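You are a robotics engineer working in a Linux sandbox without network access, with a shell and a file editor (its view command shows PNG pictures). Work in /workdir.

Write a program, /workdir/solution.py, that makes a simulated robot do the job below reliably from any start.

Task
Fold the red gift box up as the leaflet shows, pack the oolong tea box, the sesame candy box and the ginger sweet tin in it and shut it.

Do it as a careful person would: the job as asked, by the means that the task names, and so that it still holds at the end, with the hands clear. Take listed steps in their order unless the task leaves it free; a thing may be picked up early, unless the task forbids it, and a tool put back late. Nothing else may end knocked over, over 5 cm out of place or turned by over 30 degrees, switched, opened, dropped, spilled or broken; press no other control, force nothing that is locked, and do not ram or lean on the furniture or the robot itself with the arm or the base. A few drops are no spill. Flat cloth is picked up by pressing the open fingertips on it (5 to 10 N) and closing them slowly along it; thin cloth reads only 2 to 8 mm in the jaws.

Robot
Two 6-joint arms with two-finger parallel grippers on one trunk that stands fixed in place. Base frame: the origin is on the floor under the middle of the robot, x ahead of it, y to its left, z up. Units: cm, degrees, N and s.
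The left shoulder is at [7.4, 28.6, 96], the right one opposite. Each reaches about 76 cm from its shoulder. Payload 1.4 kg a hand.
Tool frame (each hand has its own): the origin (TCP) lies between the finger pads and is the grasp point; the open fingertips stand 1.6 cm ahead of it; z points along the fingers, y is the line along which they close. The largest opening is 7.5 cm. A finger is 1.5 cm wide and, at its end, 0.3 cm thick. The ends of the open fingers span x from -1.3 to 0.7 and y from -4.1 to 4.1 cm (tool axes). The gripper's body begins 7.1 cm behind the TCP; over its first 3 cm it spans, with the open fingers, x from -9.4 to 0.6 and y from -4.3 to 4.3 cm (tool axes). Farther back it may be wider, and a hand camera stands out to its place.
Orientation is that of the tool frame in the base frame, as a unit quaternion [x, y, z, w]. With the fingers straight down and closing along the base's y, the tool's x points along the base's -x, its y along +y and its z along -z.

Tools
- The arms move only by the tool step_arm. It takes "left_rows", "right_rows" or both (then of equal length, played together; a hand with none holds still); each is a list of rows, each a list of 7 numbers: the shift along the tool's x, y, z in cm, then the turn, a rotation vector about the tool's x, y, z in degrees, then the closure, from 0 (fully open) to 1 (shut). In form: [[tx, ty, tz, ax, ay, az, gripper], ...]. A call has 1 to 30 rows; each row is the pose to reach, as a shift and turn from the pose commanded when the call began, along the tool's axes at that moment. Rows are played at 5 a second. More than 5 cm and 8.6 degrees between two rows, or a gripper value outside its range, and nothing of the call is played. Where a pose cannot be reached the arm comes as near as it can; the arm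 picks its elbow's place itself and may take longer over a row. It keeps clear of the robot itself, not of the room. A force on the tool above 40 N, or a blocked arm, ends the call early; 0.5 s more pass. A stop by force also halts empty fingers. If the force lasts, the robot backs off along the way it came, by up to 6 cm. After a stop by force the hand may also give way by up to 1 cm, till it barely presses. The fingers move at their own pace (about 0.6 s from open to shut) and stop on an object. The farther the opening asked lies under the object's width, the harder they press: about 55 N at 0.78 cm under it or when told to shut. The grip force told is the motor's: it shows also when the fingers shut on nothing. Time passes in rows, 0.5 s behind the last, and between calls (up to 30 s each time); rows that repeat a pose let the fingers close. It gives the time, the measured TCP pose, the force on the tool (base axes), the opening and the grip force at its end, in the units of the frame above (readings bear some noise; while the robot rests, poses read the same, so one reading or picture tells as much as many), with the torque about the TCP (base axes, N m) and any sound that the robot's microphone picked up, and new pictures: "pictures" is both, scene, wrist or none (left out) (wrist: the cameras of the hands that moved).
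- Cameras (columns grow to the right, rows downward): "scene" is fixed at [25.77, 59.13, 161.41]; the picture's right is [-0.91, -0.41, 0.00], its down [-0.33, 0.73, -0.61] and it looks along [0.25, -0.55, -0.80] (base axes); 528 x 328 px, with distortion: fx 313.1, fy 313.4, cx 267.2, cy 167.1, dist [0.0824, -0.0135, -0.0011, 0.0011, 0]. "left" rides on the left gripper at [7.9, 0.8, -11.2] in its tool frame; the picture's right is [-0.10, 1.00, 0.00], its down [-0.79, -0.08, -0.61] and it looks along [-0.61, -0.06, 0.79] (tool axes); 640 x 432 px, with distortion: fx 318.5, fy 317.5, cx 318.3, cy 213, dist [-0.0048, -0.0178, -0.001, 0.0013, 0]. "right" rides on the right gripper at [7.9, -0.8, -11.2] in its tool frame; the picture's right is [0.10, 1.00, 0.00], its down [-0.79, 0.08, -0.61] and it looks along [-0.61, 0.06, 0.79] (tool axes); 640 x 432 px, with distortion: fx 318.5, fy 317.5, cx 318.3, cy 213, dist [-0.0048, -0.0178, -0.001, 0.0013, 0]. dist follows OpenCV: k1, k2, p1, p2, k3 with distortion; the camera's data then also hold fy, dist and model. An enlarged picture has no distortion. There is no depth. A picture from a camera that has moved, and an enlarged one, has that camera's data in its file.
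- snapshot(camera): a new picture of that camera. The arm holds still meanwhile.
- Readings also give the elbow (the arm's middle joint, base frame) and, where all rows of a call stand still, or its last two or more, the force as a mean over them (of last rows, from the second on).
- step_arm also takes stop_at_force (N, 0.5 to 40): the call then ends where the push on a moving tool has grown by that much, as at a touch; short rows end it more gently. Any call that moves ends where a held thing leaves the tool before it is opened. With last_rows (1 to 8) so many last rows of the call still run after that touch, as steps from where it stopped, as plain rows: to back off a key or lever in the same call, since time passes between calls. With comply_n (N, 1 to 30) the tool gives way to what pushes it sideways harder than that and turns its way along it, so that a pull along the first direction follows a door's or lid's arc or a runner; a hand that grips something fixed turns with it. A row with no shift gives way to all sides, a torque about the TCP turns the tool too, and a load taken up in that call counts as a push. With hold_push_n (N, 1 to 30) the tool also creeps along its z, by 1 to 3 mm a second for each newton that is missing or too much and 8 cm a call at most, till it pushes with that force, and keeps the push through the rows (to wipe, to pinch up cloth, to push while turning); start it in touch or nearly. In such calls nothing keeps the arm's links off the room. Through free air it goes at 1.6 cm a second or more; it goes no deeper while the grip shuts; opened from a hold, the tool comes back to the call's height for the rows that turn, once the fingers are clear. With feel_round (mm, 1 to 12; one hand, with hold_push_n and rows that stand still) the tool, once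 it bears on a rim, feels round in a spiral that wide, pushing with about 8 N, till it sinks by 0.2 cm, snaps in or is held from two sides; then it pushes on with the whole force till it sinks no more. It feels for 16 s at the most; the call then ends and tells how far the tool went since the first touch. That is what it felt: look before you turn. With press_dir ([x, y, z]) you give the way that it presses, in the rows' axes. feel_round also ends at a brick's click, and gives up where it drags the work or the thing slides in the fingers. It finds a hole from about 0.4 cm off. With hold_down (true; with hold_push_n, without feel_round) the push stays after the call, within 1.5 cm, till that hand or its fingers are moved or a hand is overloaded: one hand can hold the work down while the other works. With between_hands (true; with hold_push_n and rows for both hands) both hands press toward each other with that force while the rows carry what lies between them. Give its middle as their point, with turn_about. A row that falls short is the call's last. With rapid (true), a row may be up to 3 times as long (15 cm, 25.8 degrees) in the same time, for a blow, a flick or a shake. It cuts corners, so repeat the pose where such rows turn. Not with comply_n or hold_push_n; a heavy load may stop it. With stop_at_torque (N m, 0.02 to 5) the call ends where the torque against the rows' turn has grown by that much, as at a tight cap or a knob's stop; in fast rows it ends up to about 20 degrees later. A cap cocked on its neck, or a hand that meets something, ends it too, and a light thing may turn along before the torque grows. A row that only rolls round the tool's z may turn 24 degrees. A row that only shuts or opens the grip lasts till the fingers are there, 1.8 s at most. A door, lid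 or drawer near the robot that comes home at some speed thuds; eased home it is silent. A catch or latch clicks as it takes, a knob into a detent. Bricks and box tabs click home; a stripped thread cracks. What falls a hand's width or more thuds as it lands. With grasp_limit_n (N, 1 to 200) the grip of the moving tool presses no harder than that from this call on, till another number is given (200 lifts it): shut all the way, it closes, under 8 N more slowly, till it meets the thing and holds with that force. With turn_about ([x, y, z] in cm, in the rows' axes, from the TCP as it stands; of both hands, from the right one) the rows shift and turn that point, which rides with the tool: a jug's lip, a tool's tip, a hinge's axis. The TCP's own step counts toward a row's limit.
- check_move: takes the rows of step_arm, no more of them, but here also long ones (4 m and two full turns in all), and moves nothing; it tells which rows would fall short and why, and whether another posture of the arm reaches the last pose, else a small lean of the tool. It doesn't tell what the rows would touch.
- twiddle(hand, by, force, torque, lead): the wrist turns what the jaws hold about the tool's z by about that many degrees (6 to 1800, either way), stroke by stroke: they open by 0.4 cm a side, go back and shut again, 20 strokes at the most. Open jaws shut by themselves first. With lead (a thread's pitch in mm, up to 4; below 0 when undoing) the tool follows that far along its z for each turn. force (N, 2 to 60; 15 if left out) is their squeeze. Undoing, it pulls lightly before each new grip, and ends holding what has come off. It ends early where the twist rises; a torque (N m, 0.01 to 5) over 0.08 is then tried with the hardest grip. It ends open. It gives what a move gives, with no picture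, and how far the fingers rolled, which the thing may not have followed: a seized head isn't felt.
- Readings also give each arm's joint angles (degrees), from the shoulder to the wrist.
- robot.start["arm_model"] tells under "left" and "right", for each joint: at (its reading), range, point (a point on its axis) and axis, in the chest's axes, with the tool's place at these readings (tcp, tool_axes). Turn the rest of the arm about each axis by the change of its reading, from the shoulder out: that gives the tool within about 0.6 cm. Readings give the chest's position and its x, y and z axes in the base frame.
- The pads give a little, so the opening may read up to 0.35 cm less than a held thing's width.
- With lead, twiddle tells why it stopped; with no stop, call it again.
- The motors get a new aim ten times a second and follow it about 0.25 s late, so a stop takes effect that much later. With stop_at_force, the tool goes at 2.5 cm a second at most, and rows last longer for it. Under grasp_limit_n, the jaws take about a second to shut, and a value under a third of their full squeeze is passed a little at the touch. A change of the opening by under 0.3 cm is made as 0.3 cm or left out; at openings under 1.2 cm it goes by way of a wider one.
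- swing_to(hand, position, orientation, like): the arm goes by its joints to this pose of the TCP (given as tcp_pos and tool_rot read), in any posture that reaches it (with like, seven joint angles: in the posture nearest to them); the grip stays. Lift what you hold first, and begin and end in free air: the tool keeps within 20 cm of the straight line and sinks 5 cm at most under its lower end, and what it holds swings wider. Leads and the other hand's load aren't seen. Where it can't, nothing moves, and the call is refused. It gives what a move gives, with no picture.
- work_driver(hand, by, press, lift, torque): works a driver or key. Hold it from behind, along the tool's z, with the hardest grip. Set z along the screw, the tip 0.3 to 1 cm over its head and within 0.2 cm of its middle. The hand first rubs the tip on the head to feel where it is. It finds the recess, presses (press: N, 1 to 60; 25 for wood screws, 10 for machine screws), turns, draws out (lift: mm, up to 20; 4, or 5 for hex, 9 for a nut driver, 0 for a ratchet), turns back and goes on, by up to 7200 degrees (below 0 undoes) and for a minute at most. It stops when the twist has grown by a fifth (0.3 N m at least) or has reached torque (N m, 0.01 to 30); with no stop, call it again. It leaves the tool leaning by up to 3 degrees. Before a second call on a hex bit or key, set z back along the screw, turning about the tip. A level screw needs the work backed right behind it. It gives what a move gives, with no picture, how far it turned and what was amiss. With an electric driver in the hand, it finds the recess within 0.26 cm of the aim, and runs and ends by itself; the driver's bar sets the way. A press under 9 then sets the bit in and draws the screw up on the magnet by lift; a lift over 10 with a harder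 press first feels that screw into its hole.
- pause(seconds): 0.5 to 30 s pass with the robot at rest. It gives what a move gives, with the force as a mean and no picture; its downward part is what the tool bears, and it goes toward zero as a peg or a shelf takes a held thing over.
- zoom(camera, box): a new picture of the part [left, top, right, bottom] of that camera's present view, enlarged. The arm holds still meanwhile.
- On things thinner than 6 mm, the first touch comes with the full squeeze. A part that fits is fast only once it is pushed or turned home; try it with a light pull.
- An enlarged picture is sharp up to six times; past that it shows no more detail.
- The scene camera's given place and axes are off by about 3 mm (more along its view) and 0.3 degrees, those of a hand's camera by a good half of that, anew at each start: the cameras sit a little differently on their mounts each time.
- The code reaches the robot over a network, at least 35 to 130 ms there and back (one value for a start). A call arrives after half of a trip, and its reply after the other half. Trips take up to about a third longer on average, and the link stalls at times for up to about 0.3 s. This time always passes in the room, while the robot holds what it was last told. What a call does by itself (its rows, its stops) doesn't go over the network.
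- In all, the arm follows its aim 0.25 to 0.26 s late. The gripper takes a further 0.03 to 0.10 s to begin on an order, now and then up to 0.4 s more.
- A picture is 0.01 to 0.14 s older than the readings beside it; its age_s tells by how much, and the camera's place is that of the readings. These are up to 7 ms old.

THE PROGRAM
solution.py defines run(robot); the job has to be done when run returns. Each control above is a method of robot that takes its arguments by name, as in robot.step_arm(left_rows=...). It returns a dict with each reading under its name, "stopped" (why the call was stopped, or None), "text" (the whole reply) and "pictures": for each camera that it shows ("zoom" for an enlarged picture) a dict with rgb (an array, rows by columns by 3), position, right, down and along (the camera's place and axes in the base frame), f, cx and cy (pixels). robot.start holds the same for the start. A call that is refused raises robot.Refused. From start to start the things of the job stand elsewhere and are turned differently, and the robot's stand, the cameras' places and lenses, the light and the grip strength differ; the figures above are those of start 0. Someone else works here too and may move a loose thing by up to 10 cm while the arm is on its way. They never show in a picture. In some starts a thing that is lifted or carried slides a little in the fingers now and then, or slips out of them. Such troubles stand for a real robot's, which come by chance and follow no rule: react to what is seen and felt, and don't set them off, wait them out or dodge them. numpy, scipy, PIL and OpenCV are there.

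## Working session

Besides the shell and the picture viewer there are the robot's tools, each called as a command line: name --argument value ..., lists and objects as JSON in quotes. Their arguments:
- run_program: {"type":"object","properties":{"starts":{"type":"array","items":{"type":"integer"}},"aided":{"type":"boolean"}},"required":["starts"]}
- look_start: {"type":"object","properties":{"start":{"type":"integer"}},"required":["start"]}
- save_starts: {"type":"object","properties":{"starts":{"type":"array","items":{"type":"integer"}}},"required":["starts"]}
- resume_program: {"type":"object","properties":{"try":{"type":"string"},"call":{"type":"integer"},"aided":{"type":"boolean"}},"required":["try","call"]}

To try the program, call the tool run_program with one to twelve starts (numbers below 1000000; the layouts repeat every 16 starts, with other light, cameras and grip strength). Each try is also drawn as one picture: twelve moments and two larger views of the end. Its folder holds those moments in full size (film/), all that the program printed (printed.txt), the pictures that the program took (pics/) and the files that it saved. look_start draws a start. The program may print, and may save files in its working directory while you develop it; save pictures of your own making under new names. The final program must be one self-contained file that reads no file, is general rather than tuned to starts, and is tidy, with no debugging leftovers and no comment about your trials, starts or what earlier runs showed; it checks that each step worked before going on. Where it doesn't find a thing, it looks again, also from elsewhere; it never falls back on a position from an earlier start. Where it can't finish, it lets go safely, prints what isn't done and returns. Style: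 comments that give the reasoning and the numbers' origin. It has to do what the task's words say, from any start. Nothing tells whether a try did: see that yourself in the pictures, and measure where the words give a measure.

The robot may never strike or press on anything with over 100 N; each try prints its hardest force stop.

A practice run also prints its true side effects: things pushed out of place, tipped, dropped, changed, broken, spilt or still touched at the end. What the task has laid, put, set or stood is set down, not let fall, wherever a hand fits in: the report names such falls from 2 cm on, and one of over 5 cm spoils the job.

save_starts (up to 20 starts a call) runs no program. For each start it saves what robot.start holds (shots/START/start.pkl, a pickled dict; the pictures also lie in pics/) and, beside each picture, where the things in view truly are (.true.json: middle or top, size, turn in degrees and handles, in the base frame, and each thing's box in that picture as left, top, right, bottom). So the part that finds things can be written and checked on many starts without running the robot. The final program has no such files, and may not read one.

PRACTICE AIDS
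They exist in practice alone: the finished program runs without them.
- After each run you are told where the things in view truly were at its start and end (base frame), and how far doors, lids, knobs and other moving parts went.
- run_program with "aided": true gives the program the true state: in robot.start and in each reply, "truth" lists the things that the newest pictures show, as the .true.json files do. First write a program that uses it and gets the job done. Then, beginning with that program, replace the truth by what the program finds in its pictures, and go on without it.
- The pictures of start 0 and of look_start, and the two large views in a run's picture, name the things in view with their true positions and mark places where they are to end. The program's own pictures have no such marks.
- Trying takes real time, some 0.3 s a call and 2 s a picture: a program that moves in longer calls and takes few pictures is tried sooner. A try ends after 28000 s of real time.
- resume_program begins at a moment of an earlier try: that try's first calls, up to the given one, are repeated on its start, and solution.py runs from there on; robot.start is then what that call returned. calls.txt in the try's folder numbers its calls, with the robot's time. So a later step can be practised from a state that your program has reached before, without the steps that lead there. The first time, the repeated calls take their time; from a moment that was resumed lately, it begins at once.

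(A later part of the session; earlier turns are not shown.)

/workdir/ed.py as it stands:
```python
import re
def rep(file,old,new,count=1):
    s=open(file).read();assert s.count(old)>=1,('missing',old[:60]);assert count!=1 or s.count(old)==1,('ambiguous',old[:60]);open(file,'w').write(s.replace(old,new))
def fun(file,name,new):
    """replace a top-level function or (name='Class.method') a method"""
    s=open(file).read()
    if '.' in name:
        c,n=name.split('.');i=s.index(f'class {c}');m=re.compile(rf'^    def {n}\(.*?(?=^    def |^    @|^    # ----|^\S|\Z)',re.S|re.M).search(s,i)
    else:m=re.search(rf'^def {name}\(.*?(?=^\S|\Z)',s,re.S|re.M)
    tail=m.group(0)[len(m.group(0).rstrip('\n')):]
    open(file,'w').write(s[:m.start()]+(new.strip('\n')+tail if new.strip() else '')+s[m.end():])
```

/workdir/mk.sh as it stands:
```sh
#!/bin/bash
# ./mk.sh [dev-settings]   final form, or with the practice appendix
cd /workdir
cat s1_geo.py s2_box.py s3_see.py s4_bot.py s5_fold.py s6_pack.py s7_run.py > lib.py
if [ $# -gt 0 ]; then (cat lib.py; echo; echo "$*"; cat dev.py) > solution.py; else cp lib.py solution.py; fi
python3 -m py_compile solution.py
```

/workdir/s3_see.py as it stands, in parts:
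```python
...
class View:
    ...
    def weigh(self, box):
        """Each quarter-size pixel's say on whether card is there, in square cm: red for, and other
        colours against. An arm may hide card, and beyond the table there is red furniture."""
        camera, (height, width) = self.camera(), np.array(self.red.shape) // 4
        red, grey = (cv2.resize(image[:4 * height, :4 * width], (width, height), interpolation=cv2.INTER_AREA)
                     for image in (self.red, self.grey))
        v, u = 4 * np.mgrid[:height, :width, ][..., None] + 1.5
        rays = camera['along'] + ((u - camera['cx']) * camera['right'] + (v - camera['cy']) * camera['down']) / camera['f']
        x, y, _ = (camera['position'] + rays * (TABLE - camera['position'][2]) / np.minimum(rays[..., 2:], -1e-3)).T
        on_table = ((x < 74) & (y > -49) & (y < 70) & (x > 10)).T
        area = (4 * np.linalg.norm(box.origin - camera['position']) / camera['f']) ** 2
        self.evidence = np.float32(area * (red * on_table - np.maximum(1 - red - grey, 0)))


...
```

View /workdir/v.png

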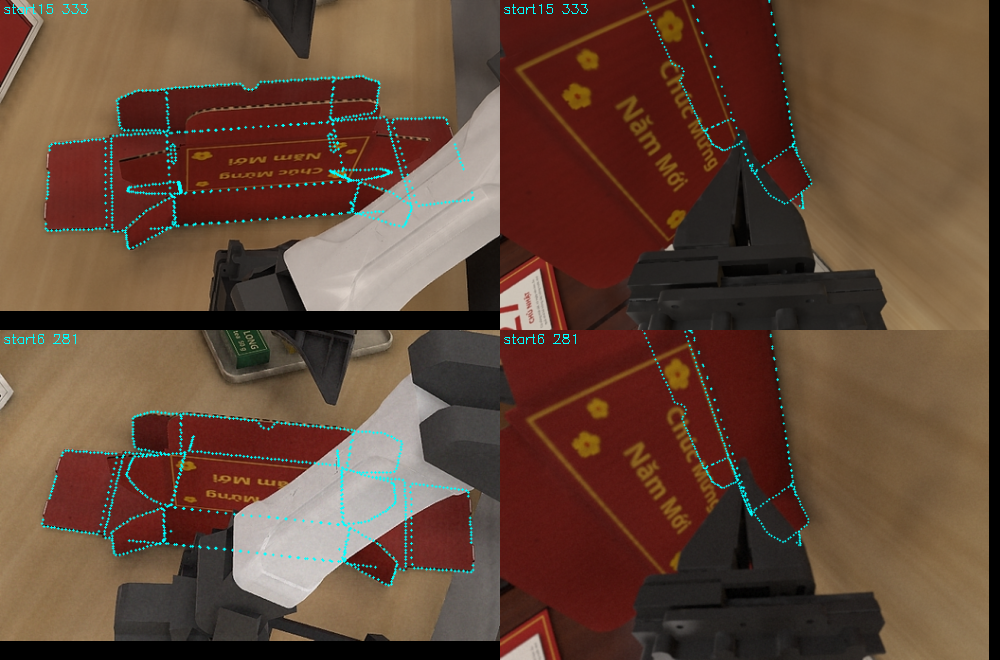

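```bash
cd /workdir && cat > /tmp/e3.py <<'EOF'
from ed import *
rep('s3_see.py','''red for, and other
        colours against. An arm may hide card, and beyond the table there is red furniture."""''','''red for, and other
        colours against, but for the arms, the lid's print and the things to pack, which hide card.
        Beyond the table there is red furniture."""''')
rep('s3_see.py','''        red, grey = (cv2.resize(image[:4 * height, :4 * width], (width, height), interpolation=cv2.INTER_AREA)
                     for image in (self.red, self.grey))
''','''        bright = cv2.dilate(np.float32((self.gb > .65) | (self.rg < -.25)), np.ones((5, 5), np.uint8))
        red, cover = (cv2.resize(image[:4 * height, :4 * width], (width, height), interpolation=cv2.INTER_AREA)
                      for image in (self.red, np.maximum(self.grey, bright)))
''')
rep('s3_see.py',"np.maximum(1 - red - grey, 0)","np.maximum(1 - red - cover, 0)")
rep('s3_see.py',"np.mgrid[:height, :width, ][..., None]","np.mgrid[:height, :width][..., None]")
EOF
python3 /tmp/e3.py && ./mk.sh && (time TOL=8 N=60 python3 ev.py '075_start[1-9]*' '076*' 2>&1 | grep -v 'overfold_w\|Rinner' | tail -45 | cut -c1-200)
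```

```text
075s1 265 fold_back [-0.   0.   0.1] Lbackear -38+18(g-20) [226, 1] [0.2]
075s1 272 __init__ [-0.   0.   0.2]  [266, 84] [1.2]
075s11 150 fold_front [-0.  -0.1  0.7] Lfrontear -39+12(g-20) [229, 172] [0.4]
075s11 252 fold_back [ 0.  -0.1  0.5] Lbackear -43+35(g-20) [154, 13] [0.4]
075s11 293 stroke [-0.6 -0.1 -1.9] lid* 12-12(g-0) Rbackear 15+22(g140) [75, 27] [0.7]
075s11 297 stroke [-0.3  0.3 -0.4] back 89+17(g105) lid* 1+10(g12) [148, 19] [0.7]
075s11 539 roll_side [-0.1 -0.1  0.7]  [108, 113] [1.2]
075s12 151 fold_front [-0.1 -0.   0.4] front 95-16(g88) Lfrontear -39+19(g-20) Rfrontear -39+14(g-20) [127, 161] [0.4]
075s15 226 fold_back [-0.1 -0.   0.3] Lbackear -44+24(g-20) [204, 10] [0.2]
075s15 299 stroke [ 0.   0.  -0.2] Rbackear -44+170(g140) [202, 0] [0.]
075s15 332 stroke [-0.   0.  -0.3] Rbackear -44+172(g140) [195, 0] [0.]
075s15 365 stroke [-0.   0.  -0.4] Rbackear -44+174(g140) [199, 0] [0.]
075s15 398 stroke [ 0.   0.  -0.5] Rbackear -44+174(g140) [194, 0] [0.]
075s3 186 fold_front [0.  0.  0.1]  [292, 184] [1.1]
075s4 325 fold_back [ 0.1  0.1 -0.3] Lbackear -32+11(g-20) [270, 25] [0.4]
075s4 365 stroke [ 0.1  0.1 -0.3] Rbackear 143-18(g140) [211, 2] [0.]
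075s6 122 fold_front [-0.1 -0.   0.1] Lfrontear -39+19(g-20) [257, 175] [0.2]
075s6 247 __init__ [-0.  -0.1  0.1]  [260, 77] [1.3]
075s6 278 stroke [ 0.1 -0.1 -0.4] Rbackear 147-10(g140) [275, 1] [0.]
076s15 203 fold_front [ 0.1  0.1 -0.1] Lfrontear 0-10(g-8) [334, 134] [0.2]
076s15 303 overfold_b [ 0.   0.1 -0.6] Rbackear -18-9(g-12) [217, 44] [0.3]
076s3 32 lift_front [-0.  0. -0.]  [267, 136] [1.1]
076s3 198 fold_back [ 0.1 -0.   0.2] front* 82+11(g97) [315, 8] [0.2]
076s6 127 lift_lid [0.  0.1 0.3] front* 73+12(g86) [198, 131] [0.3]
076s6 256 overfold_b [0.1 0.  0.4] Rbackear -25+8(g-17) [231, 52] [0.1]
076s6 320 stroke [ 0.1 -0.1 -0.2] Rbackear 68+80(g140) [252, 17] [0.4]
076s6 324 stroke [ 0.1 -0.1 -0.2] Rbackear 68-10(g68) [262, 7] [0.6]
076s6 328 stroke [ 0.1 -0.1 -0.3]  [266, 69] [1.1]
076s6 373 stroke [ 0.  -0.   0.2] Rfrontear 156-8(g147) [267, 70] [0.3]
076s6 423 roll_side [ 0.  0. -0.]  [274, 49] [1.5]
076s6 444 roll_side [ 0.  -0.  -0.2]  [259, 190] [1.]
63 bad of 342 dt mean 0.42 max 1.1
real	1m20.259s
user	2m32.329s
sys	0m0.479s
```

```bash
cd /workdir && python3 dry.py 0 2>&1 | cut -c1-900 && ./mk.sh "MODE='hybrid'"
```

```text
0 calls 510 pics 152 t 1163 cpu 26 drags 1 [45. 13.  0.] [ 44.  22. -88.] [ 44.5  12.5 -90. ] [  41.   12. -122.] [ 42.5  12.  -91. ] [ 42.5  12.  -91. ] [ 41.  11. -92.] [(125, 25, 0), (125, 40, 0), (90, 40, 0)]
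    drag:1216lr trunk-0.1; __init__:1244l trunk-0.2; __init__:1245l trunk-0.2; carry:1278l trunk-0.1; twist_tuck:1961l limit-1.4
```

run_program --starts '[0,1,2,3,4,5,6,7,9,11,12,15]' --aided true

```text
start 0: the simulator could not run this start; take another

start 1: the simulator could not run this start; take another

start 2: the simulator could not run this start; take another

start 3: the simulator could not run this start; take another

start 4: the simulator could not run this start; take another

start 5: the simulator could not run this start; take another

start 6: the simulator could not run this start; take another

start 7: the simulator could not run this start; take another

start 9: the simulator could not run this start; take another

start 11: the simulator could not run this start; take another

start 12: the simulator could not run this start; take another

start 15: the simulator could not run this start; take another
```

```bash
cd /workdir && ls runs | tail -15 && df -h /workdir /tmp | cat && du -sh runs && free -g | head -2
```

```text
075_start3
075_start4
075_start6
076_start0
076_start1
076_start11
076_start12
076_start13
076_start14
076_start15
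076_start3
076_start4
076_start6
076_start7
076_start9
Filesystem      Size  Used Avail Use% Mounted on
/dev/vda        252G  3.8G   78G   5% /
/dev/vda        252G  3.8G   78G   5% /
2.3G	runs
               total        used        free      shared  buff/cache   available
Mem:               3           0           3           0           0           3
```

run_program --starts '[16,17,18,19,20,21,22,23,25,27,28,31]' --aided true

```text
start 16: the program crashed; ended at 298 s after 173 calls; force stops 0; side effects: gift box front is still touched; gift box back is still touched; gift box flap is still touched; picture: runs/078_start16/film.png
truly, at the start (base frame, cm): red gift box middle [48.0, 7.3, 74.1], turned -5.0 degrees; oolong tea box middle [54.4, -26.2, 75.5], turned 125.0 degrees; red gift box inside top [48.1, 7.7, 74.3], turned -5.0 degrees; sesame candy box middle [48.2, -30.6, 75.3], turned 125.0 degrees; ginger sweet tin middle [41.9, -35.1, 75.3], turned 125.0 degrees; red gift box left inner wall middle [27.0, 9.4, 74.1], turned to 0.0 degrees (shut 90.0, open 0.0); red gift box left wall top middle [30.6, 9.0, 74.1], turned to 0.0 degrees (shut 90.0, open 0.0); red gift box left outer wall middle [34.4, 8.7, 74.1], turned to 0.0 degrees (shut 90.0, open 0.0); red gift box left front ear middle [34.3, -1.1, 74.1], turned to -0.0 degrees (shut 90.0, open 0.0); red gift box left back ear middle [36.2, 18.2, 74.1], turned to 0.0 degrees (shut 90.0, open 0.0); gift tray middle [48.2, -30.6, 74.7], turned 125.0 degrees; red gift box front wall middle [47.1, -2.4, 74.1], turned to 0.0 degrees (shut 90.0, open 0.0); red gift box left lid wing middle [38.2, 27.9, 74.1], turned to 0.0 degrees (shut 90.0, open 0.0); red gift box back wall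 middle [49.0, 17.1, 74.1], turned to -0.0 degrees (shut 90.0, open 0.0); red gift box lid middle [49.9, 26.7, 74.1], turned to 0.0 degrees (shut 90.0, open 0.0); red gift box right front ear middle [59.9, -3.5, 74.1], turned to -0.0 degrees (shut 90.0, open 0.0)
truly, at the end (base frame, cm): red gift box middle [45.4, 12.9, 74.2], turned 6.0 degrees; red gift box back wall middle [45.0, 16.4, 76.0], turned to 147.7 degrees (shut 90.0, open 0.0); red gift box front wall middle [46.2, 5.8, 77.5], turned to 77.8 degrees (shut 90.0, open 0.0); red gift box left front ear middle [33.5, 4.1, 77.3], turned to -6.5 degrees (shut 90.0, open 0.0); red gift box left back ear middle [32.5, 15.8, 77.0], turned to -26.9 degrees (shut 90.0, open 0.0); red gift box lid middle [46.0, 8.0, 80.5], turned to 6.4 degrees (shut 90.0, open 0.0); red gift box left lid wing middle [34.3, 6.6, 80.6], turned to 0.0 degrees (shut 90.0, open 0.0); red gift box left outer wall middle [31.8, 11.4, 74.2], turned to 0.0 degrees (shut 90.0, open 0.0); red gift box tuck flap middle [46.9, -0.4, 84.4], turned to 3.7 degrees (shut 90.0, open 0.0); red gift box left wall top middle [28.1, 10.9, 74.2], turned to 0.0 degrees (shut 90.0, open 0.0); red gift box left inner wall middle [24.4, 10.5, 74.2], turned to -0.0 degrees (shut 90.0, open 0.0); red gift box right back ear middle [57.4, 18.6, 77.0], turned to -26.9 degrees (shut 90.0, open 0.0); red gift box right lid wing middle [57.7, 9.2, 80.6], turned to 0.0 degrees (shut 90.0, open 0.0); red gift box right outer wall middle [59.1, 14.4, 74.2], turned to 0.0 degrees (shut 90.0, open 0.0); red gift box right wall top middle [62.8, 14.9, 74.2], turned to 0.0 degrees (shut 90.0, open 0.0); red gift box right inner wall middle [66.5, 15.3, 74.2], turned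 to 0.0 degrees (shut 90.0, open 0.0)
truly, parts that move: red gift box left inner wall turns from 90 (shut) to 0 (open) degrees: 0 at the start, 0 to 0 on the way, -0 at the end; red gift box left wall top turns from 90 (shut) to 0 (open) degrees: 0 at the start, 0 to 0 on the way, 0 at the end; red gift box left outer wall turns from 90 (shut) to 0 (open) degrees: 0 at the start, 0 to 0.4 on the way, 0 at the end; red gift box left front ear turns from 90 (shut) to 0 (open) degrees: -0 at the start, -17.9 to 0.2 on the way, -6.5 at the end; red gift box left back ear turns from 90 (shut) to 0 (open) degrees: 0 at the start, -26.9 to 0.1 on the way, -26.9 at the end; red gift box front wall turns from 90 (shut) to 0 (open) degrees: 0 at the start, 0 to 142.9 on the way, 77.8 at the end; red gift box left lid wing turns from 90 (shut) to 0 (open) degrees: 0 at the start, 0 to 0 on the way, 0 at the end; red gift box back wall turns from 90 (shut) to 0 (open) degrees: -0 at the start, -0 to 147.7 on the way, 147.7 at the end
Traceback (most recent call last):
  File "solution.py", line 2434, in run
    try:_run(Spy(robot))
        ~~~~^^^^^^^^^^^^
  File "solution.py", line 2308, in run
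    carry_out(b, *steps[0][1:])
    ~~~~~~~~~^^^^^^^^^^^^^^^^^^
  File "solution.py", line 2417, in carry_out
    try:_co(b,step,*a)
        ~~~^^^^^^^^^^^
  File "solution.py", line 2296, in carry_out
    return step(b, *arguments)
  File "solution.py", line 1631, in back_wall
    attempt(b, 'left', fold_back, target)
    ~~~~~~~^^^^^^^^^^^^^^^^^^^^^^^^^^^^^^
  File "solution.py", line 1334, in attempt
    return action(b, *arguments)
  File "solution.py", line 1599, in fold_back
    overfold_back(b, target)
    ~~~~~~~~~~~~~^^^^^^^^^^^
  File "solution.py", line 1567, in overfold_back
    b.see('left', guess={wall: (max(b.angle(wall) + 3, 141), 7), 'lid': (min(b.angle('lid'), 5), 8),
    ~~~~~^^^^^^^^^^^^^^^^^^^^^^^^^^^^^^^^^^^^^^^^^^^^^^^^^^^^^^^^^^^^^^^^^^^^^^^^^^^^^^^^^^^^^^^^^^^
  File "solution.py", line 1002, in see
    follow(self.box, views, {name: doubt for name, (_, doubt) in guess.items()}, moved)
    ~~~~~~^^^^^^^^^^^^^^^^^^^^^^^^^^^^^^^^^^^^^^^^^^^^^^^^^^^^^^^^^^^^^^^^^^^^^^^^^^^^^
  File "solution.py", line 2376, in follow
    log('MISS',w,'place'*far,*['%s %.0f(%.0f)'%(short(k),box.angles[k],T.angles[k]) for k in bad])
                 ~~~~~~~^~~~
TypeError: can't multiply sequence by non-int of type 'numpy.bool'

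start 17: the program ran to its end; ended at 105 s after 96 calls; force stops 0; side effects: none; picture: runs/078_start17/film.png
truly, at the start (base frame, cm): red gift box middle [33.3, 17.7, 74.1], turned -101.0 degrees; oolong tea box middle [49.1, -23.4, 75.5], turned 18.0 degrees; red gift box inside top [33.7, 17.6, 74.3], turned -101.0 degrees; sesame candy box middle [46.8, -16.1, 75.3], turned 18.0 degrees; ginger sweet tin middle [44.4, -8.7, 75.3], turned 18.0 degrees; red gift box right outer wall middle [30.6, 4.2, 74.1], turned to 0.0 degrees (shut 90.0, open 0.0); red gift box front wall middle [23.7, 19.6, 74.1], turned to 0.0 degrees (shut 90.0, open 0.0); red gift box right front ear middle [21.3, 6.9, 74.1], turned to -0.0 degrees (shut 90.0, open 0.0); gift tray middle [46.8, -16.1, 74.7], turned 18.0 degrees; red gift box right wall top middle [29.9, 0.5, 74.1], turned to 0.0 degrees (shut 90.0, open 0.0); red gift box back wall middle [42.9, 15.8, 74.1], turned to -0.0 degrees (shut 90.0, open 0.0); red gift box right back ear middle [40.3, 3.2, 74.1], turned to 0.0 degrees (shut 90.0, open 0.0); red gift box right inner wall middle [29.2, -3.1, 74.1], turned to 0.0 degrees (shut 90.0, open 0.0); red gift box left outer wall middle [35.9, 31.2, 74.1], turned to 0.0 degrees (shut 90.0, open 0.0); red gift box left front ear middle [26.3, 32.2, 74.1], turned to -0.0 degrees (shut 90.0, open 0.0); red gift box left back ear middle [45.2, 28.4, 74.1], turned to 0.0 degrees (shut 90.0, open 0.0)
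truly, at the end (base frame, cm): red gift box middle [27.6, 23.5, 74.2], turned -74.0 degrees; oolong tea box middle [49.1, -23.4, 75.5], turned 18.0 degrees; red gift box inside top [28.0, 23.6, 74.3], turned -74.0 degrees; sesame candy box middle [46.8, -16.1, 75.3], turned 18.0 degrees; ginger sweet tin middle [44.4, -8.7, 75.3], turned 18.0 degrees; red gift box left outer wall middle [23.9, 36.7, 74.2], turned to -0.0 degrees (shut 90.0, open 0.0); red gift box left lid wing middle [43.2, 40.1, 74.2], turned to 0.0 degrees (shut 90.0, open 0.0); red gift box left inner wall middle [21.8, 43.9, 74.2], turned to 0.0 degrees (shut 90.0, open 0.0); red gift box back wall middle [37.0, 26.1, 74.2], turned to -0.0 degrees (shut 90.0, open 0.0); red gift box lid middle [46.3, 28.8, 74.2], turned to 0.0 degrees (shut 90.0, open 0.0); red gift box left front ear middle [14.8, 33.3, 74.2], turned to 0.0 degrees (shut 90.0, open 0.0); gift tray middle [46.8, -16.1, 74.7], turned 18.0 degrees; red gift box front wall middle [18.2, 20.8, 74.2], turned to -0.0 degrees (shut 90.0, open 0.0); red gift box tuck flap middle [55.2, 31.3, 74.2], turned to 0.0 degrees (shut 90.0, open 0.0); red gift box right back ear middle [40.4, 13.7, 74.2], turned to 0.0 degrees (shut 90.0, open 0.0); red gift box right lid wing middle [49.6, 17.5, 74.2], turned to -0.0 degrees (shut 90.0, open 0.0)
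truly, parts that move: red gift box right outer wall turns from 90 (shut) to 0 (open) degrees: 0 at the start, 0 to 0 on the way, 0 at the end; red gift box front wall turns from 90 (shut) to 0 (open) degrees: 0 at the start, 0 to 0 on the way, -0 at the end; red gift box right front ear turns from 90 (shut) to 0 (open) degrees: -0 at the start, -0 to -0 on the way, 0 at the end; red gift box right wall top turns from 90 (shut) to 0 (open) degrees: 0 at the start, 0 to 0 on the way, 0 at the end; red gift box back wall turns from 90 (shut) to 0 (open) degrees: -0 at the start, -0 to -0 on the way, -0 at the end; red gift box right back ear turns from 90 (shut) to 0 (open) degrees: 0 at the start, 0 to 0.3 on the way, 0 at the end; red gift box right inner wall turns from 90 (shut) to 0 (open) degrees: 0 at the start, 0 to 0 on the way, 0 at the end; red gift box left outer wall turns from 90 (shut) to 0 (open) degrees: 0 at the start, 0 to 0 on the way, -0 at the end
Giving up: the blank lies out of reach. Not done: lay the blank out; raise the front wall; raise the back wall; fold the ears in on the right; lock the side wall on the right; fold the ears in on the left; lock the side wall on the left; fold the lid's tuck flap; set the box ready for packing; pack the oolong tea box; pack the sesame candy box; pack the ginger sweet tin; fold the lid's left wing; fold the lid's right wing; shut the lid.

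start 18: the program ran to its end; ended at 282 s after 281 calls; force stops 0; side effects: none; picture: runs/078_start18/film.png
truly, at the start (base frame, cm): red gift box middle [37.0, 13.0, 74.1], turned -45.0 degrees; oolong tea box middle [40.7, -19.0, 75.5], turned -164.0 degrees; red gift box inside top [37.3, 13.3, 74.3], turned -45.0 degrees; sesame candy box middle [42.8, -26.3, 75.3], turned -164.0 degrees; ginger sweet tin middle [44.9, -33.8, 75.3], turned -164.0 degrees; red gift box front wall middle [30.1, 6.2, 74.1], turned to 0.0 degrees (shut 90.0, open 0.0); gift tray middle [42.8, -26.3, 74.7], turned -164.0 degrees; red gift box left front ear middle [21.1, 15.4, 74.1], turned to -0.0 degrees (shut 90.0, open 0.0); red gift box right front ear middle [39.2, -2.9, 74.1], turned to -0.0 degrees (shut 90.0, open 0.0); red gift box left outer wall middle [27.4, 22.8, 74.1], turned to 0.0 degrees (shut 90.0, open 0.0); red gift box left wall top middle [24.7, 25.5, 74.1], turned to 0.0 degrees (shut 90.0, open 0.0); red gift box right outer wall middle [46.7, 3.3, 74.1], turned to 0.0 degrees (shut 90.0, open 0.0); red gift box back wall middle [44.0, 19.9, 74.1], turned to -0.0 degrees (shut 90.0, open 0.0); red gift box left inner wall middle [22.1, 28.1, 74.1], turned to 0.0 degrees (shut 90.0, open 0.0); red gift box right wall top middle [49.3, 0.6, 74.1], turned to 0.0 degrees (shut 90.0, open 0.0); red gift box left back ear middle [34.8, 29.0, 74.1], turned to 0.0 degrees (shut 90.0, open 0.0)
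truly, at the end (base frame, cm): red gift box middle [48.3, 10.0, 74.2], turned -20.0 degrees; oolong tea box middle [40.7, -19.0, 75.5], turned -164.0 degrees; red gift box inside top [48.5, 10.4, 74.3], turned -20.0 degrees; sesame candy box middle [42.8, -26.3, 75.3], turned -164.0 degrees; ginger sweet tin middle [44.9, -33.8, 75.3], turned -164.0 degrees; gift tray middle [42.8, -26.3, 74.7], turned -164.0 degrees; red gift box left lid wing middle [44.1, 32.4, 74.2], turned to 0.0 degrees (shut 90.0, open 0.0); red gift box left back ear middle [39.6, 23.6, 74.2], turned to 0.0 degrees (shut 90.0, open 0.0); red gift box left inner wall middle [28.5, 17.4, 74.2], turned to 0.0 degrees (shut 90.0, open 0.0); red gift box left wall top middle [31.9, 16.1, 74.2], turned to 0.0 degrees (shut 90.0, open 0.0); red gift box left outer wall middle [35.4, 14.8, 74.2], turned to 0.0 degrees (shut 90.0, open 0.0); red gift box lid middle [55.1, 28.2, 74.1], turned to -0.0 degrees (shut 90.0, open 0.0); red gift box tuck flap middle [58.4, 36.9, 74.2], turned to 0.0 degrees (shut 90.0, open 0.0); red gift box back wall middle [51.8, 19.2, 74.1], turned to 0.0 degrees (shut 90.0, open 0.0); red gift box left front ear middle [32.9, 5.5, 74.2], turned to 0.0 degrees (shut 90.0, open 0.0); red gift box front wall middle [44.9, 0.9, 74.2], turned to -0.0 degrees (shut 90.0, open 0.0)
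truly, parts that move: red gift box front wall turns from 90 (shut) to 0 (open) degrees: 0 at the start, -0.1 to 0 on the way, -0 at the end; red gift box left front ear turns from 90 (shut) to 0 (open) degrees: -0 at the start, -0 to -0 on the way, 0 at the end; red gift box right front ear turns from 90 (shut) to 0 (open) degrees: -0 at the start, -0 to -0 on the way, 0 at the end; red gift box left outer wall turns from 90 (shut) to 0 (open) degrees: 0 at the start, 0 to 0 on the way, 0 at the end; red gift box left wall top turns from 90 (shut) to 0 (open) degrees: 0 at the start, 0 to 0 on the way, 0 at the end; red gift box right outer wall turns from 90 (shut) to 0 (open) degrees: 0 at the start, 0 to 0 on the way, 0 at the end; red gift box back wall turns from 90 (shut) to 0 (open) degrees: -0 at the start, -0 to -0 on the way, 0 at the end; red gift box left inner wall turns from 90 (shut) to 0 (open) degrees: 0 at the start, 0 to 0 on the way, 0 at the end
Giving up: the blank does not follow the fingers. Not done: lay the blank out; raise the front wall; raise the back wall; fold the ears in on the right; lock the side wall on the right; fold the ears in on the left; lock the side wall on the left; fold the lid's tuck flap; set the box ready for packing; pack the oolong tea box; pack the sesame candy box; pack the ginger sweet tin; fold the lid's left wing; fold the lid's right wing; shut the lid.

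start 19: the program crashed; ended at 213 s after 123 calls; force stops 0; side effects: gift box is still touched; gift box front is still touched; picture: runs/078_start19/film.png
truly, at the start (base frame, cm): red gift box middle [49.9, 13.1, 74.1], turned 10.0 degrees; oolong tea box middle [56.5, -9.6, 75.5], turned 102.0 degrees; red gift box inside top [49.8, 13.5, 74.3], turned 10.0 degrees; sesame candy box middle [49.0, -11.2, 75.3], turned 102.0 degrees; ginger sweet tin middle [41.4, -12.7, 75.3], turned 102.0 degrees; red gift box left wall top middle [32.7, 10.0, 74.1], turned to 0.0 degrees (shut 90.0, open 0.0); red gift box left inner wall middle [29.1, 9.3, 74.1], turned to 0.0 degrees (shut 90.0, open 0.0); red gift box left outer wall middle [36.4, 10.7, 74.1], turned to 0.0 degrees (shut 90.0, open 0.0); red gift box left back ear middle [35.5, 20.3, 74.1], turned to 0.0 degrees (shut 90.0, open 0.0); red gift box left front ear middle [38.9, 1.3, 74.1], turned to -0.0 degrees (shut 90.0, open 0.0); red gift box left lid wing middle [34.9, 30.2, 74.1], turned to 0.0 degrees (shut 90.0, open 0.0); red gift box back wall middle [48.1, 22.8, 74.1], turned to -0.0 degrees (shut 90.0, open 0.0); red gift box front wall middle [51.6, 3.5, 74.1], turned to 0.0 degrees (shut 90.0, open 0.0); red gift box lid middle [46.4, 32.2, 74.1], turned to 0.0 degrees (shut 90.0, open 0.0); gift tray middle [49.0, -11.2, 74.7], turned 102.0 degrees; red gift box tuck flap middle [44.8, 41.4, 74.1], turned to -0.0 degrees (shut 90.0, open 0.0)
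truly, at the end (base frame, cm): red gift box middle [46.3, 17.0, 74.1], turned -5.0 degrees; oolong tea box middle [56.5, -9.6, 75.5], turned 102.0 degrees; red gift box inside top [46.3, 17.4, 74.3], turned -5.0 degrees; sesame candy box middle [49.0, -11.2, 75.3], turned 102.0 degrees; ginger sweet tin middle [41.4, -12.7, 75.3], turned 102.0 degrees; red gift box front wall middle [45.6, 9.5, 77.3], turned to 69.7 degrees (shut 90.0, open 0.0); red gift box back wall middle [47.1, 26.8, 74.2], turned to -0.0 degrees (shut 90.0, open 0.0); red gift box left outer wall middle [32.6, 18.2, 74.2], turned to 0.0 degrees (shut 90.0, open 0.0); red gift box left front ear middle [32.8, 10.6, 77.2], turned to -1.1 degrees (shut 90.0, open 0.0); red gift box lid middle [48.0, 36.4, 74.1], turned to -0.0 degrees (shut 90.0, open 0.0); red gift box left back ear middle [34.3, 27.8, 74.2], turned to 0.1 degrees (shut 90.0, open 0.0); red gift box left wall top middle [28.9, 18.5, 74.2], turned to -0.0 degrees (shut 90.0, open 0.0); red gift box left lid wing middle [36.3, 37.5, 74.2], turned to 0.0 degrees (shut 90.0, open 0.0); red gift box left inner wall middle [25.2, 18.8, 74.2], turned to 0.0 degrees (shut 90.0, open 0.0); red gift box tuck flap middle [48.8, 45.6, 74.2], turned to 0.0 degrees (shut 90.0, open 0.0); red gift box right back ear middle [59.9, 25.6, 74.2], turned to 0.0 degrees (shut 90.0, open 0.0)
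truly, parts that move: red gift box left wall top turns from 90 (shut) to 0 (open) degrees: 0 at the start, 0 to 0.1 on the way, -0 at the end; red gift box left inner wall turns from 90 (shut) to 0 (open) degrees: 0 at the start, 0 to 0 on the way, 0 at the end; red gift box left outer wall turns from 90 (shut) to 0 (open) degrees: 0 at the start, 0 to 1.9 on the way, 0 at the end; red gift box left back ear turns from 90 (shut) to 0 (open) degrees: 0 at the start, 0 to 0.1 on the way, 0.1 at the end; red gift box left front ear turns from 90 (shut) to 0 (open) degrees: -0 at the start, -9.9 to 0.1 on the way, -1.1 at the end; red gift box left lid wing turns from 90 (shut) to 0 (open) degrees: 0 at the start, 0 to 0 on the way, 0 at the end; red gift box back wall turns from 90 (shut) to 0 (open) degrees: -0 at the start, -0 to 9.6 on the way, -0 at the end; red gift box front wall turns from 90 (shut) to 0 (open) degrees: 0 at the start, 0 to 139.7 on the way, 69.7 at the end
Traceback (most recent call last):
  File "solution.py", line 2434, in run
    try:_run(Spy(robot))
        ~~~~^^^^^^^^^^^^
  File "solution.py", line 2308, in run
    carry_out(b, *steps[0][1:])
    ~~~~~~~~~^^^^^^^^^^^^^^^^^^
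  File "solution.py", line 2417, in carry_out
    try:_co(b,step,*a)
        ~~~^^^^^^^^^^^
  File "solution.py", line 2296, in carry_out
    return step(b, *arguments)
  File "solution.py", line 1615, in back_wall
    hold_floor(b)
    ~~~~~~~~~~^^^
  File "solution.py", line 1446, in hold_floor
    b.see(guess={'front wall': (b.angle('front wall') - 5, 7)})     # the hand leans on it a little
    ~~~~~^^^^^^^^^^^^^^^^^^^^^^^^^^^^^^^^^^^^^^^^^^^^^^^^^^^^^^
  File "solution.py", line 1002, in see
    follow(self.box, views, {name: doubt for name, (_, doubt) in guess.items()}, moved)
    ~~~~~~^^^^^^^^^^^^^^^^^^^^^^^^^^^^^^^^^^^^^^^^^^^^^^^^^^^^^^^^^^^^^^^^^^^^^^^^^^^^^
  File "solution.py", line 2376, in follow
    log('MISS',w,'place'*far,*['%s %.0f(%.0f)'%(short(k),box.angles[k],T.angles[k]) for k in bad])
                 ~~~~~~~^~~~
TypeError: can't multiply sequence by non-int of type 'numpy.bool'

start 20: the program crashed; ended at 363 s after 229 calls; force stops 0; side effects: gift box front is still touched; gift box back is still touched; picture: runs/078_start20/film.png
truly, at the start (base frame, cm): red gift box middle [36.2, 15.2, 74.1], turned -87.0 degrees; oolong tea box middle [56.4, -20.7, 75.5], turned 97.0 degrees; red gift box inside top [36.6, 15.2, 74.3], turned -87.0 degrees; sesame candy box middle [48.9, -21.7, 75.3], turned 97.0 degrees; ginger sweet tin middle [41.2, -22.7, 75.3], turned 97.0 degrees; red gift box front wall middle [26.4, 14.6, 74.1], turned to 0.0 degrees (shut 90.0, open 0.0); red gift box right front ear middle [27.2, 1.8, 74.1], turned to -0.0 degrees (shut 90.0, open 0.0); red gift box right outer wall middle [36.9, 1.4, 74.1], turned to 0.0 degrees (shut 90.0, open 0.0); red gift box back wall middle [46.0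, 15.7, 74.1], turned to -0.0 degrees (shut 90.0, open 0.0); red gift box right wall top middle [37.1, -2.3, 74.1], turned to 0.0 degrees (shut 90.0, open 0.0); red gift box left front ear middle [25.8, 27.5, 74.1], turned to -0.0 degrees (shut 90.0, open 0.0); red gift box left outer wall middle [35.5, 28.9, 74.1], turned to 0.0 degrees (shut 90.0, open 0.0); red gift box right back ear middle [46.5, 2.8, 74.1], turned to 0.0 degrees (shut 90.0, open 0.0); red gift box right inner wall middle [37.3, -6.0, 74.1], turned to 0.0 degrees (shut 90.0, open 0.0); red gift box left wall top middle [35.3, 32.6, 74.1], turned to 0.0 degrees (shut 90.0, open 0.0); red gift box left back ear middle [45.2, 28.5, 74.1], turned to 0.0 degrees (shut 90.0, open 0.0)
truly, at the end (base frame, cm): red gift box middle [43.8, 14.5, 74.3], turned 3.0 degrees; oolong tea box middle [56.4, -20.7, 75.5], turned 97.0 degrees; red gift box inside top [43.8, 14.9, 74.5], turned 3.0 degrees; sesame candy box middle [48.9, -21.7, 75.3], turned 97.0 degrees; ginger sweet tin middle [41.2, -22.7, 75.3], turned 97.0 degrees; red gift box front wall middle [44.2, 7.1, 77.3], turned to 72.5 degrees (shut 90.0, open 0.0); red gift box back wall middle [43.5, 19.3, 77.5], turned to 116.6 degrees (shut 90.0, open 0.0); red gift box left back ear middle [30.7, 18.7, 77.4], turned to 0.0 degrees (shut 90.0, open 0.0); red gift box left front ear middle [31.5, 5.9, 77.1], turned to -10.0 degrees (shut 90.0, open 0.0); red gift box lid middle [43.9, 14.0, 85.4], turned to 9.3 degrees (shut 90.0, open 0.0); red gift box left lid wing middle [32.1, 13.2, 85.5], turned to 0.0 degrees (shut 90.0, open 0.0); red gift box left outer wall middle [30.1, 13.8, 74.3], turned to 0.4 degrees (shut 90.0, open 0.0); red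 gift box left inner wall middle [22.7, 13.4, 74.4], turned to -0.0 degrees (shut 90.0, open 0.0); red gift box right front ear middle [57.1, 7.3, 77.1], turned to -10.0 degrees (shut 90.0, open 0.0); red gift box tuck flap middle [44.2, 8.1, 92.7], turned to 4.5 degrees (shut 90.0, open 0.0); red gift box right back ear middle [56.4, 20.1, 77.4], turned to 0.0 degrees (shut 90.0, open 0.0)
truly, parts that move: red gift box front wall turns from 90 (shut) to 0 (open) degrees: 0 at the start, 0 to 144.7 on the way, 72.5 at the end; red gift box right front ear turns from 90 (shut) to 0 (open) degrees: -0 at the start, -22.8 to -0 on the way, -10 at the end; red gift box right outer wall turns from 90 (shut) to 0 (open) degrees: 0 at the start, 0 to 0.6 on the way, 0.6 at the end; red gift box back wall turns from 90 (shut) to 0 (open) degrees: -0 at the start, -0 to 118.8 on the way, 116.6 at the end; red gift box right wall top turns from 90 (shut) to 0 (open) degrees: 0 at the start, 0 to 0 on the way, -0 at the end; red gift box left front ear turns from 90 (shut) to 0 (open) degrees: -0 at the start, -22.8 to -0 on the way, -10 at the end; red gift box left outer wall turns from 90 (shut) to 0 (open) degrees: 0 at the start, 0 to 0.6 on the way, 0.4 at the end; red gift box right back ear turns from 90 (shut) to 0 (open) degrees: 0 at the start, 0 to 0 on the way, 0 at the end
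Traceback (most recent call last):
  File "solution.py", line 2434, in run
    try:_run(Spy(robot))
        ~~~~^^^^^^^^^^^^
  File "solution.py", line 2308, in run
    carry_out(b, *steps[0][1:])
    ~~~~~~~~~^^^^^^^^^^^^^^^^^^
  File "solution.py", line 2417, in carry_out
    try:_co(b,step,*a)
        ~~~^^^^^^^^^^^
  File "solution.py", line 2296, in carry_out
    return step(b, *arguments)
  File "solution.py", line 1631, in back_wall
    attempt(b, 'left', fold_back, target)
    ~~~~~~~^^^^^^^^^^^^^^^^^^^^^^^^^^^^^^
  File "solution.py", line 1334, in attempt
    return action(b, *arguments)
  File "solution.py", line 1597, in fold_back
    push_back_wall(b, b.angle(wall))
    ~~~~~~~~~~~~~~^^^^^^^^^^^^^^^^^^
  File "solution.py", line 1556, in push_back_wall
    b.see('left', guess={'back wall': (125, 30), 'lid': (b.angle('lid'), 10)}, moved=2)
    ~~~~~^^^^^^^^^^^^^^^^^^^^^^^^^^^^^^^^^^^^^^^^^^^^^^^^^^^^^^^^^^^^^^^^^^^^^^^^^^^^^^
  File "solution.py", line 1002, in see
    follow(self.box, views, {name: doubt for name, (_, doubt) in guess.items()}, moved)
    ~~~~~~^^^^^^^^^^^^^^^^^^^^^^^^^^^^^^^^^^^^^^^^^^^^^^^^^^^^^^^^^^^^^^^^^^^^^^^^^^^^^
  File "solution.py", line 2376, in follow
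    log('MISS',w,'place'*far,*['%s %.0f(%.0f)'%(short(k),box.angles[k],T.angles[k]) for k in bad])
                 ~~~~~~~^~~~
TypeError: can't multiply sequence by non-int of type 'numpy.bool'

start 21: the program ran to its end; ended at 341 s after 360 calls; force stops 0; side effects: none; picture: runs/078_start21/film.png
truly, at the start (base frame, cm): red gift box middle [40.8, 11.5, 74.1], turned -77.0 degrees; oolong tea box middle [40.5, -36.4, 75.5], turned 5.0 degrees; red gift box inside top [41.2, 11.6, 74.3], turned -77.0 degrees; sesame candy box middle [39.8, -28.9, 75.3], turned 5.0 degrees; ginger sweet tin middle [39.1, -21.1, 75.3], turned 5.0 degrees; red gift box front wall middle [31.3, 9.3, 74.1], turned to 0.0 degrees (shut 90.0, open 0.0); red gift box right front ear middle [34.3, -3.2, 74.1], turned to -0.0 degrees (shut 90.0, open 0.0); gift tray middle [39.8, -28.9, 74.7], turned 5.0 degrees; red gift box left front ear middle [28.5, 21.8, 74.1], turned to -0.0 degrees (shut 90.0, open 0.0); red gift box right inner wall middle [45.6, -9.1, 74.1], turned to 0.0 degrees (shut 90.0, open 0.0); red gift box right wall top middle [44.7, -5.6, 74.1], turned to 0.0 degrees (shut 90.0, open 0.0); red gift box right outer wall middle [43.9, -1.9, 74.1], turned to 0.0 degrees (shut 90.0, open 0.0); red gift box left outer wall middle [37.7, 24.9, 74.1], turned to 0.0 degrees (shut 90.0, open 0.0); red gift box left wall top middle [36.8, 28.5, 74.1], turned to 0.0 degrees (shut 90.0, open 0.0); red gift box back wall middle [50.3, 13.7, 74.1], turned to -0.0 degrees (shut 90.0, open 0.0); red gift box left inner wall middle [36.0, 32.1, 74.1], turned to 0.0 degrees (shut 90.0, open 0.0)
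truly, at the end (base frame, cm): red gift box middle [52.2, 10.0, 74.2], turned -35.0 degrees; oolong tea box middle [40.5, -36.4, 75.5], turned 5.0 degrees; red gift box inside top [52.5, 10.4, 74.3], turned -35.0 degrees; sesame candy box middle [39.8, -28.9, 75.3], turned 5.0 degrees; ginger sweet tin middle [39.1, -21.1, 75.3], turned 5.0 degrees; gift tray middle [39.8, -28.9, 74.7], turned 5.0 degrees; red gift box left inner wall middle [35.0, 22.3, 74.2], turned to 0.0 degrees (shut 90.0, open 0.0); red gift box left wall top middle [38.0, 20.2, 74.2], turned to 0.0 degrees (shut 90.0, open 0.0); red gift box left back ear middle [47.3, 25.4, 74.2], turned to 0.0 degrees (shut 90.0, open 0.0); red gift box left outer wall middle [41.0, 18.0, 74.2], turned to 0.0 degrees (shut 90.0, open 0.0); red gift box left lid wing middle [53.9, 32.8, 74.2], turned to 0.0 degrees (shut 90.0, open 0.0); red gift box left front ear middle [36.1, 9.6, 74.2], turned to 0.0 degrees (shut 90.0, open 0.0); red gift box back wall middle [57.9, 18.0, 74.1], turned to 0.0 degrees (shut 90.0, open 0.0); red gift box lid middle [63.5, 25.9, 74.1], turned to 0.0 degrees (shut 90.0, open 0.0); red gift box front wall middle [46.6, 2.1, 74.2], turned to -0.0 degrees (shut 90.0, open 0.0); red gift box right front ear middle [57.1, -5.3, 74.2], turned to 0.1 degrees (shut 90.0, open 0.0)
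truly, parts that move: red gift box front wall turns from 90 (shut) to 0 (open) degrees: 0 at the start, 0 to 0 on the way, -0 at the end; red gift box right front ear turns from 90 (shut) to 0 (open) degrees: -0 at the start, -0 to 0.2 on the way, 0.1 at the end; red gift box left front ear turns from 90 (shut) to 0 (open) degrees: -0 at the start, -0 to -0 on the way, 0 at the end; red gift box right inner wall turns from 90 (shut) to 0 (open) degrees: 0 at the start, 0 to 0.1 on the way, 0 at the end; red gift box right wall top turns from 90 (shut) to 0 (open) degrees: 0 at the start, 0 to 0.2 on the way, 0.1 at the end; red gift box right outer wall turns from 90 (shut) to 0 (open) degrees: 0 at the start, -0.1 to 0.2 on the way, 0 at the end; red gift box left outer wall turns from 90 (shut) to 0 (open) degrees: 0 at the start, 0 to 0 on the way, 0 at the end; red gift box left wall top turns from 90 (shut) to 0 (open) degrees: 0 at the start, 0 to 0 on the way, 0 at the end
Giving up: the blank does not follow the fingers. Not done: lay the blank out; raise the front wall; raise the back wall; fold the ears in on the right; lock the side wall on the right; fold the ears in on the left; lock the side wall on the left; fold the lid's tuck flap; set the box ready for packing; pack the oolong tea box; pack the sesame candy box; pack the ginger sweet tin; fold the lid's left wing; fold the lid's right wing; shut the lid.

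start 22: the program crashed; ended at 404 s after 265 calls; force stops 0; side effects: gift box front is still touched; gift box back is still touched; picture: runs/078_start22/film.png
truly, at the start (base frame, cm): red gift box middle [37.0, 29.0, 74.1], turned -52.0 degrees; oolong tea box middle [58.6, -10.9, 75.5], turned 132.0 degrees; red gift box inside top [37.3, 29.2, 74.3], turned -52.0 degrees; sesame candy box middle [52.9, -16.0, 75.3], turned 132.0 degrees; ginger sweet tin middle [47.1, -21.2, 75.3], turned 132.0 degrees; red gift box front wall middle [29.3, 22.9, 74.1], turned to 0.0 degrees (shut 90.0, open 0.0); red gift box right front ear middle [37.4, 12.9, 74.1], turned to -0.0 degrees (shut 90.0, open 0.0); red gift box right outer wall middle [45.5, 18.2, 74.1], turned to 0.0 degrees (shut 90.0, open 0.0); red gift box right wall top middle [47.8, 15.3, 74.1], turned to 0.0 degrees (shut 90.0, open 0.0); red gift box right inner wall middle [50.1, 12.4, 74.1], turned to 0.0 degrees (shut 90.0, open 0.0); red gift box right back ear middle [52.5, 24.9, 74.1], turned to 0.0 degrees (shut 90.0, open 0.0); red gift box back wall middle [44.7, 35.1, 74.1], turned to -0.0 degrees (shut 90.0, open 0.0); red gift box left front ear middle [21.4, 33.1, 74.1], turned to -0.0 degrees (shut 90.0, open 0.0); red gift box left outer wall middle [28.4, 39.8, 74.1], turned to 0.0 degrees (shut 90.0, open 0.0); red gift box left wall top middle [26.1, 42.7, 74.1], turned to 0.0 degrees (shut 90.0, open 0.0); red gift box left back ear middle [36.6, 45.1, 74.1], turned to 0.0 degrees (shut 90.0, open 0.0)
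truly, at the end (base frame, cm): red gift box middle [43.9, 14.1, 74.1], turned 3.0 degrees; oolong tea box middle [58.6, -10.9, 75.5], turned 132.0 degrees; sesame candy box middle [52.9, -16.0, 75.3], turned 132.0 degrees; ginger sweet tin middle [47.1, -21.2, 75.3], turned 132.0 degrees; red gift box front wall middle [44.2, 6.6, 77.3], turned to 69.7 degrees (shut 90.0, open 0.0); red gift box back wall middle [43.7, 17.8, 76.2], turned to 143.8 degrees (shut 90.0, open 0.0); red gift box left back ear middle [30.9, 17.7, 76.7], turned to -14.8 degrees (shut 90.0, open 0.0); red gift box left front ear middle [31.4, 5.9, 77.2], turned to -1.1 degrees (shut 90.0, open 0.0); red gift box lid middle [44.1, 10.0, 81.9], turned to -0.8 degrees (shut 90.0, open 0.0); red gift box left outer wall middle [30.1, 13.4, 74.2], turned to 0.0 degrees (shut 90.0, open 0.0); red gift box left lid wing middle [32.3, 9.4, 81.9], turned to 1.1 degrees (shut 90.0, open 0.0); red gift box left wall top middle [26.4, 13.3, 74.2], turned to -0.0 degrees (shut 90.0, open 0.0); red gift box tuck flap middle [44.4, 2.5, 87.3], turned to 4.0 degrees (shut 90.0, open 0.0); red gift box left inner wall middle [22.7, 13.1, 74.2], turned to -0.0 degrees (shut 90.0, open 0.0); red gift box right back ear middle [56.4, 18.9, 76.7], turned to -14.8 degrees (shut 90.0, open 0.0); red gift box right lid wing middle [55.8, 10.5, 81.9], turned to 0.8 degrees (shut 90.0, open 0.0)
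truly, parts that move: red gift box front wall turns from 90 (shut) to 0 (open) degrees: 0 at the start, 0 to 141.3 on the way, 69.7 at the end; red gift box right front ear turns from 90 (shut) to 0 (open) degrees: -0 at the start, -13.3 to 0.1 on the way, -1.1 at the end; red gift box right outer wall turns from 90 (shut) to 0 (open) degrees: 0 at the start, 0 to 0.5 on the way, 0.3 at the end; red gift box right wall top turns from 90 (shut) to 0 (open) degrees: 0 at the start, -0.2 to 0 on the way, -0.1 at the end; red gift box right inner wall turns from 90 (shut) to 0 (open) degrees: 0 at the start, 0 to 0.2 on the way, 0 at the end; red gift box right back ear turns from 90 (shut) to 0 (open) degrees: 0 at the start, -14.8 to 0.2 on the way, -14.8 at the end; red gift box back wall turns from 90 (shut) to 0 (open) degrees: -0 at the start, -0 to 143.8 on the way, 143.8 at the end; red gift box left front ear turns from 90 (shut) to 0 (open) degrees: -0 at the start, -13.3 to 1.2 on the way, -1.1 at the end
Traceback (most recent call last):
  File "solution.py", line 2434, in run
    try:_run(Spy(robot))
        ~~~~^^^^^^^^^^^^
  File "solution.py", line 2308, in run
    carry_out(b, *steps[0][1:])
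    ~~~~~~~~~^^^^^^^^^^^^^^^^^^
  File "solution.py", line 2417, in carry_out
    try:_co(b,step,*a)
        ~~~^^^^^^^^^^^
  File "solution.py", line 2296, in carry_out
    return step(b, *arguments)
  File "solution.py", line 1631, in back_wall
    attempt(b, 'left', fold_back, target)
    ~~~~~~~^^^^^^^^^^^^^^^^^^^^^^^^^^^^^^
  File "solution.py", line 1334, in attempt
    return action(b, *arguments)
  File "solution.py", line 1599, in fold_back
    overfold_back(b, target)
    ~~~~~~~~~~~~~^^^^^^^^^^^
  File "solution.py", line 1567, in overfold_back
    b.see('left', guess={wall: (max(b.angle(wall) + 3, 141), 7), 'lid': (min(b.angle('lid'), 5), 8),
    ~~~~~^^^^^^^^^^^^^^^^^^^^^^^^^^^^^^^^^^^^^^^^^^^^^^^^^^^^^^^^^^^^^^^^^^^^^^^^^^^^^^^^^^^^^^^^^^^
  File "solution.py", line 1002, in see
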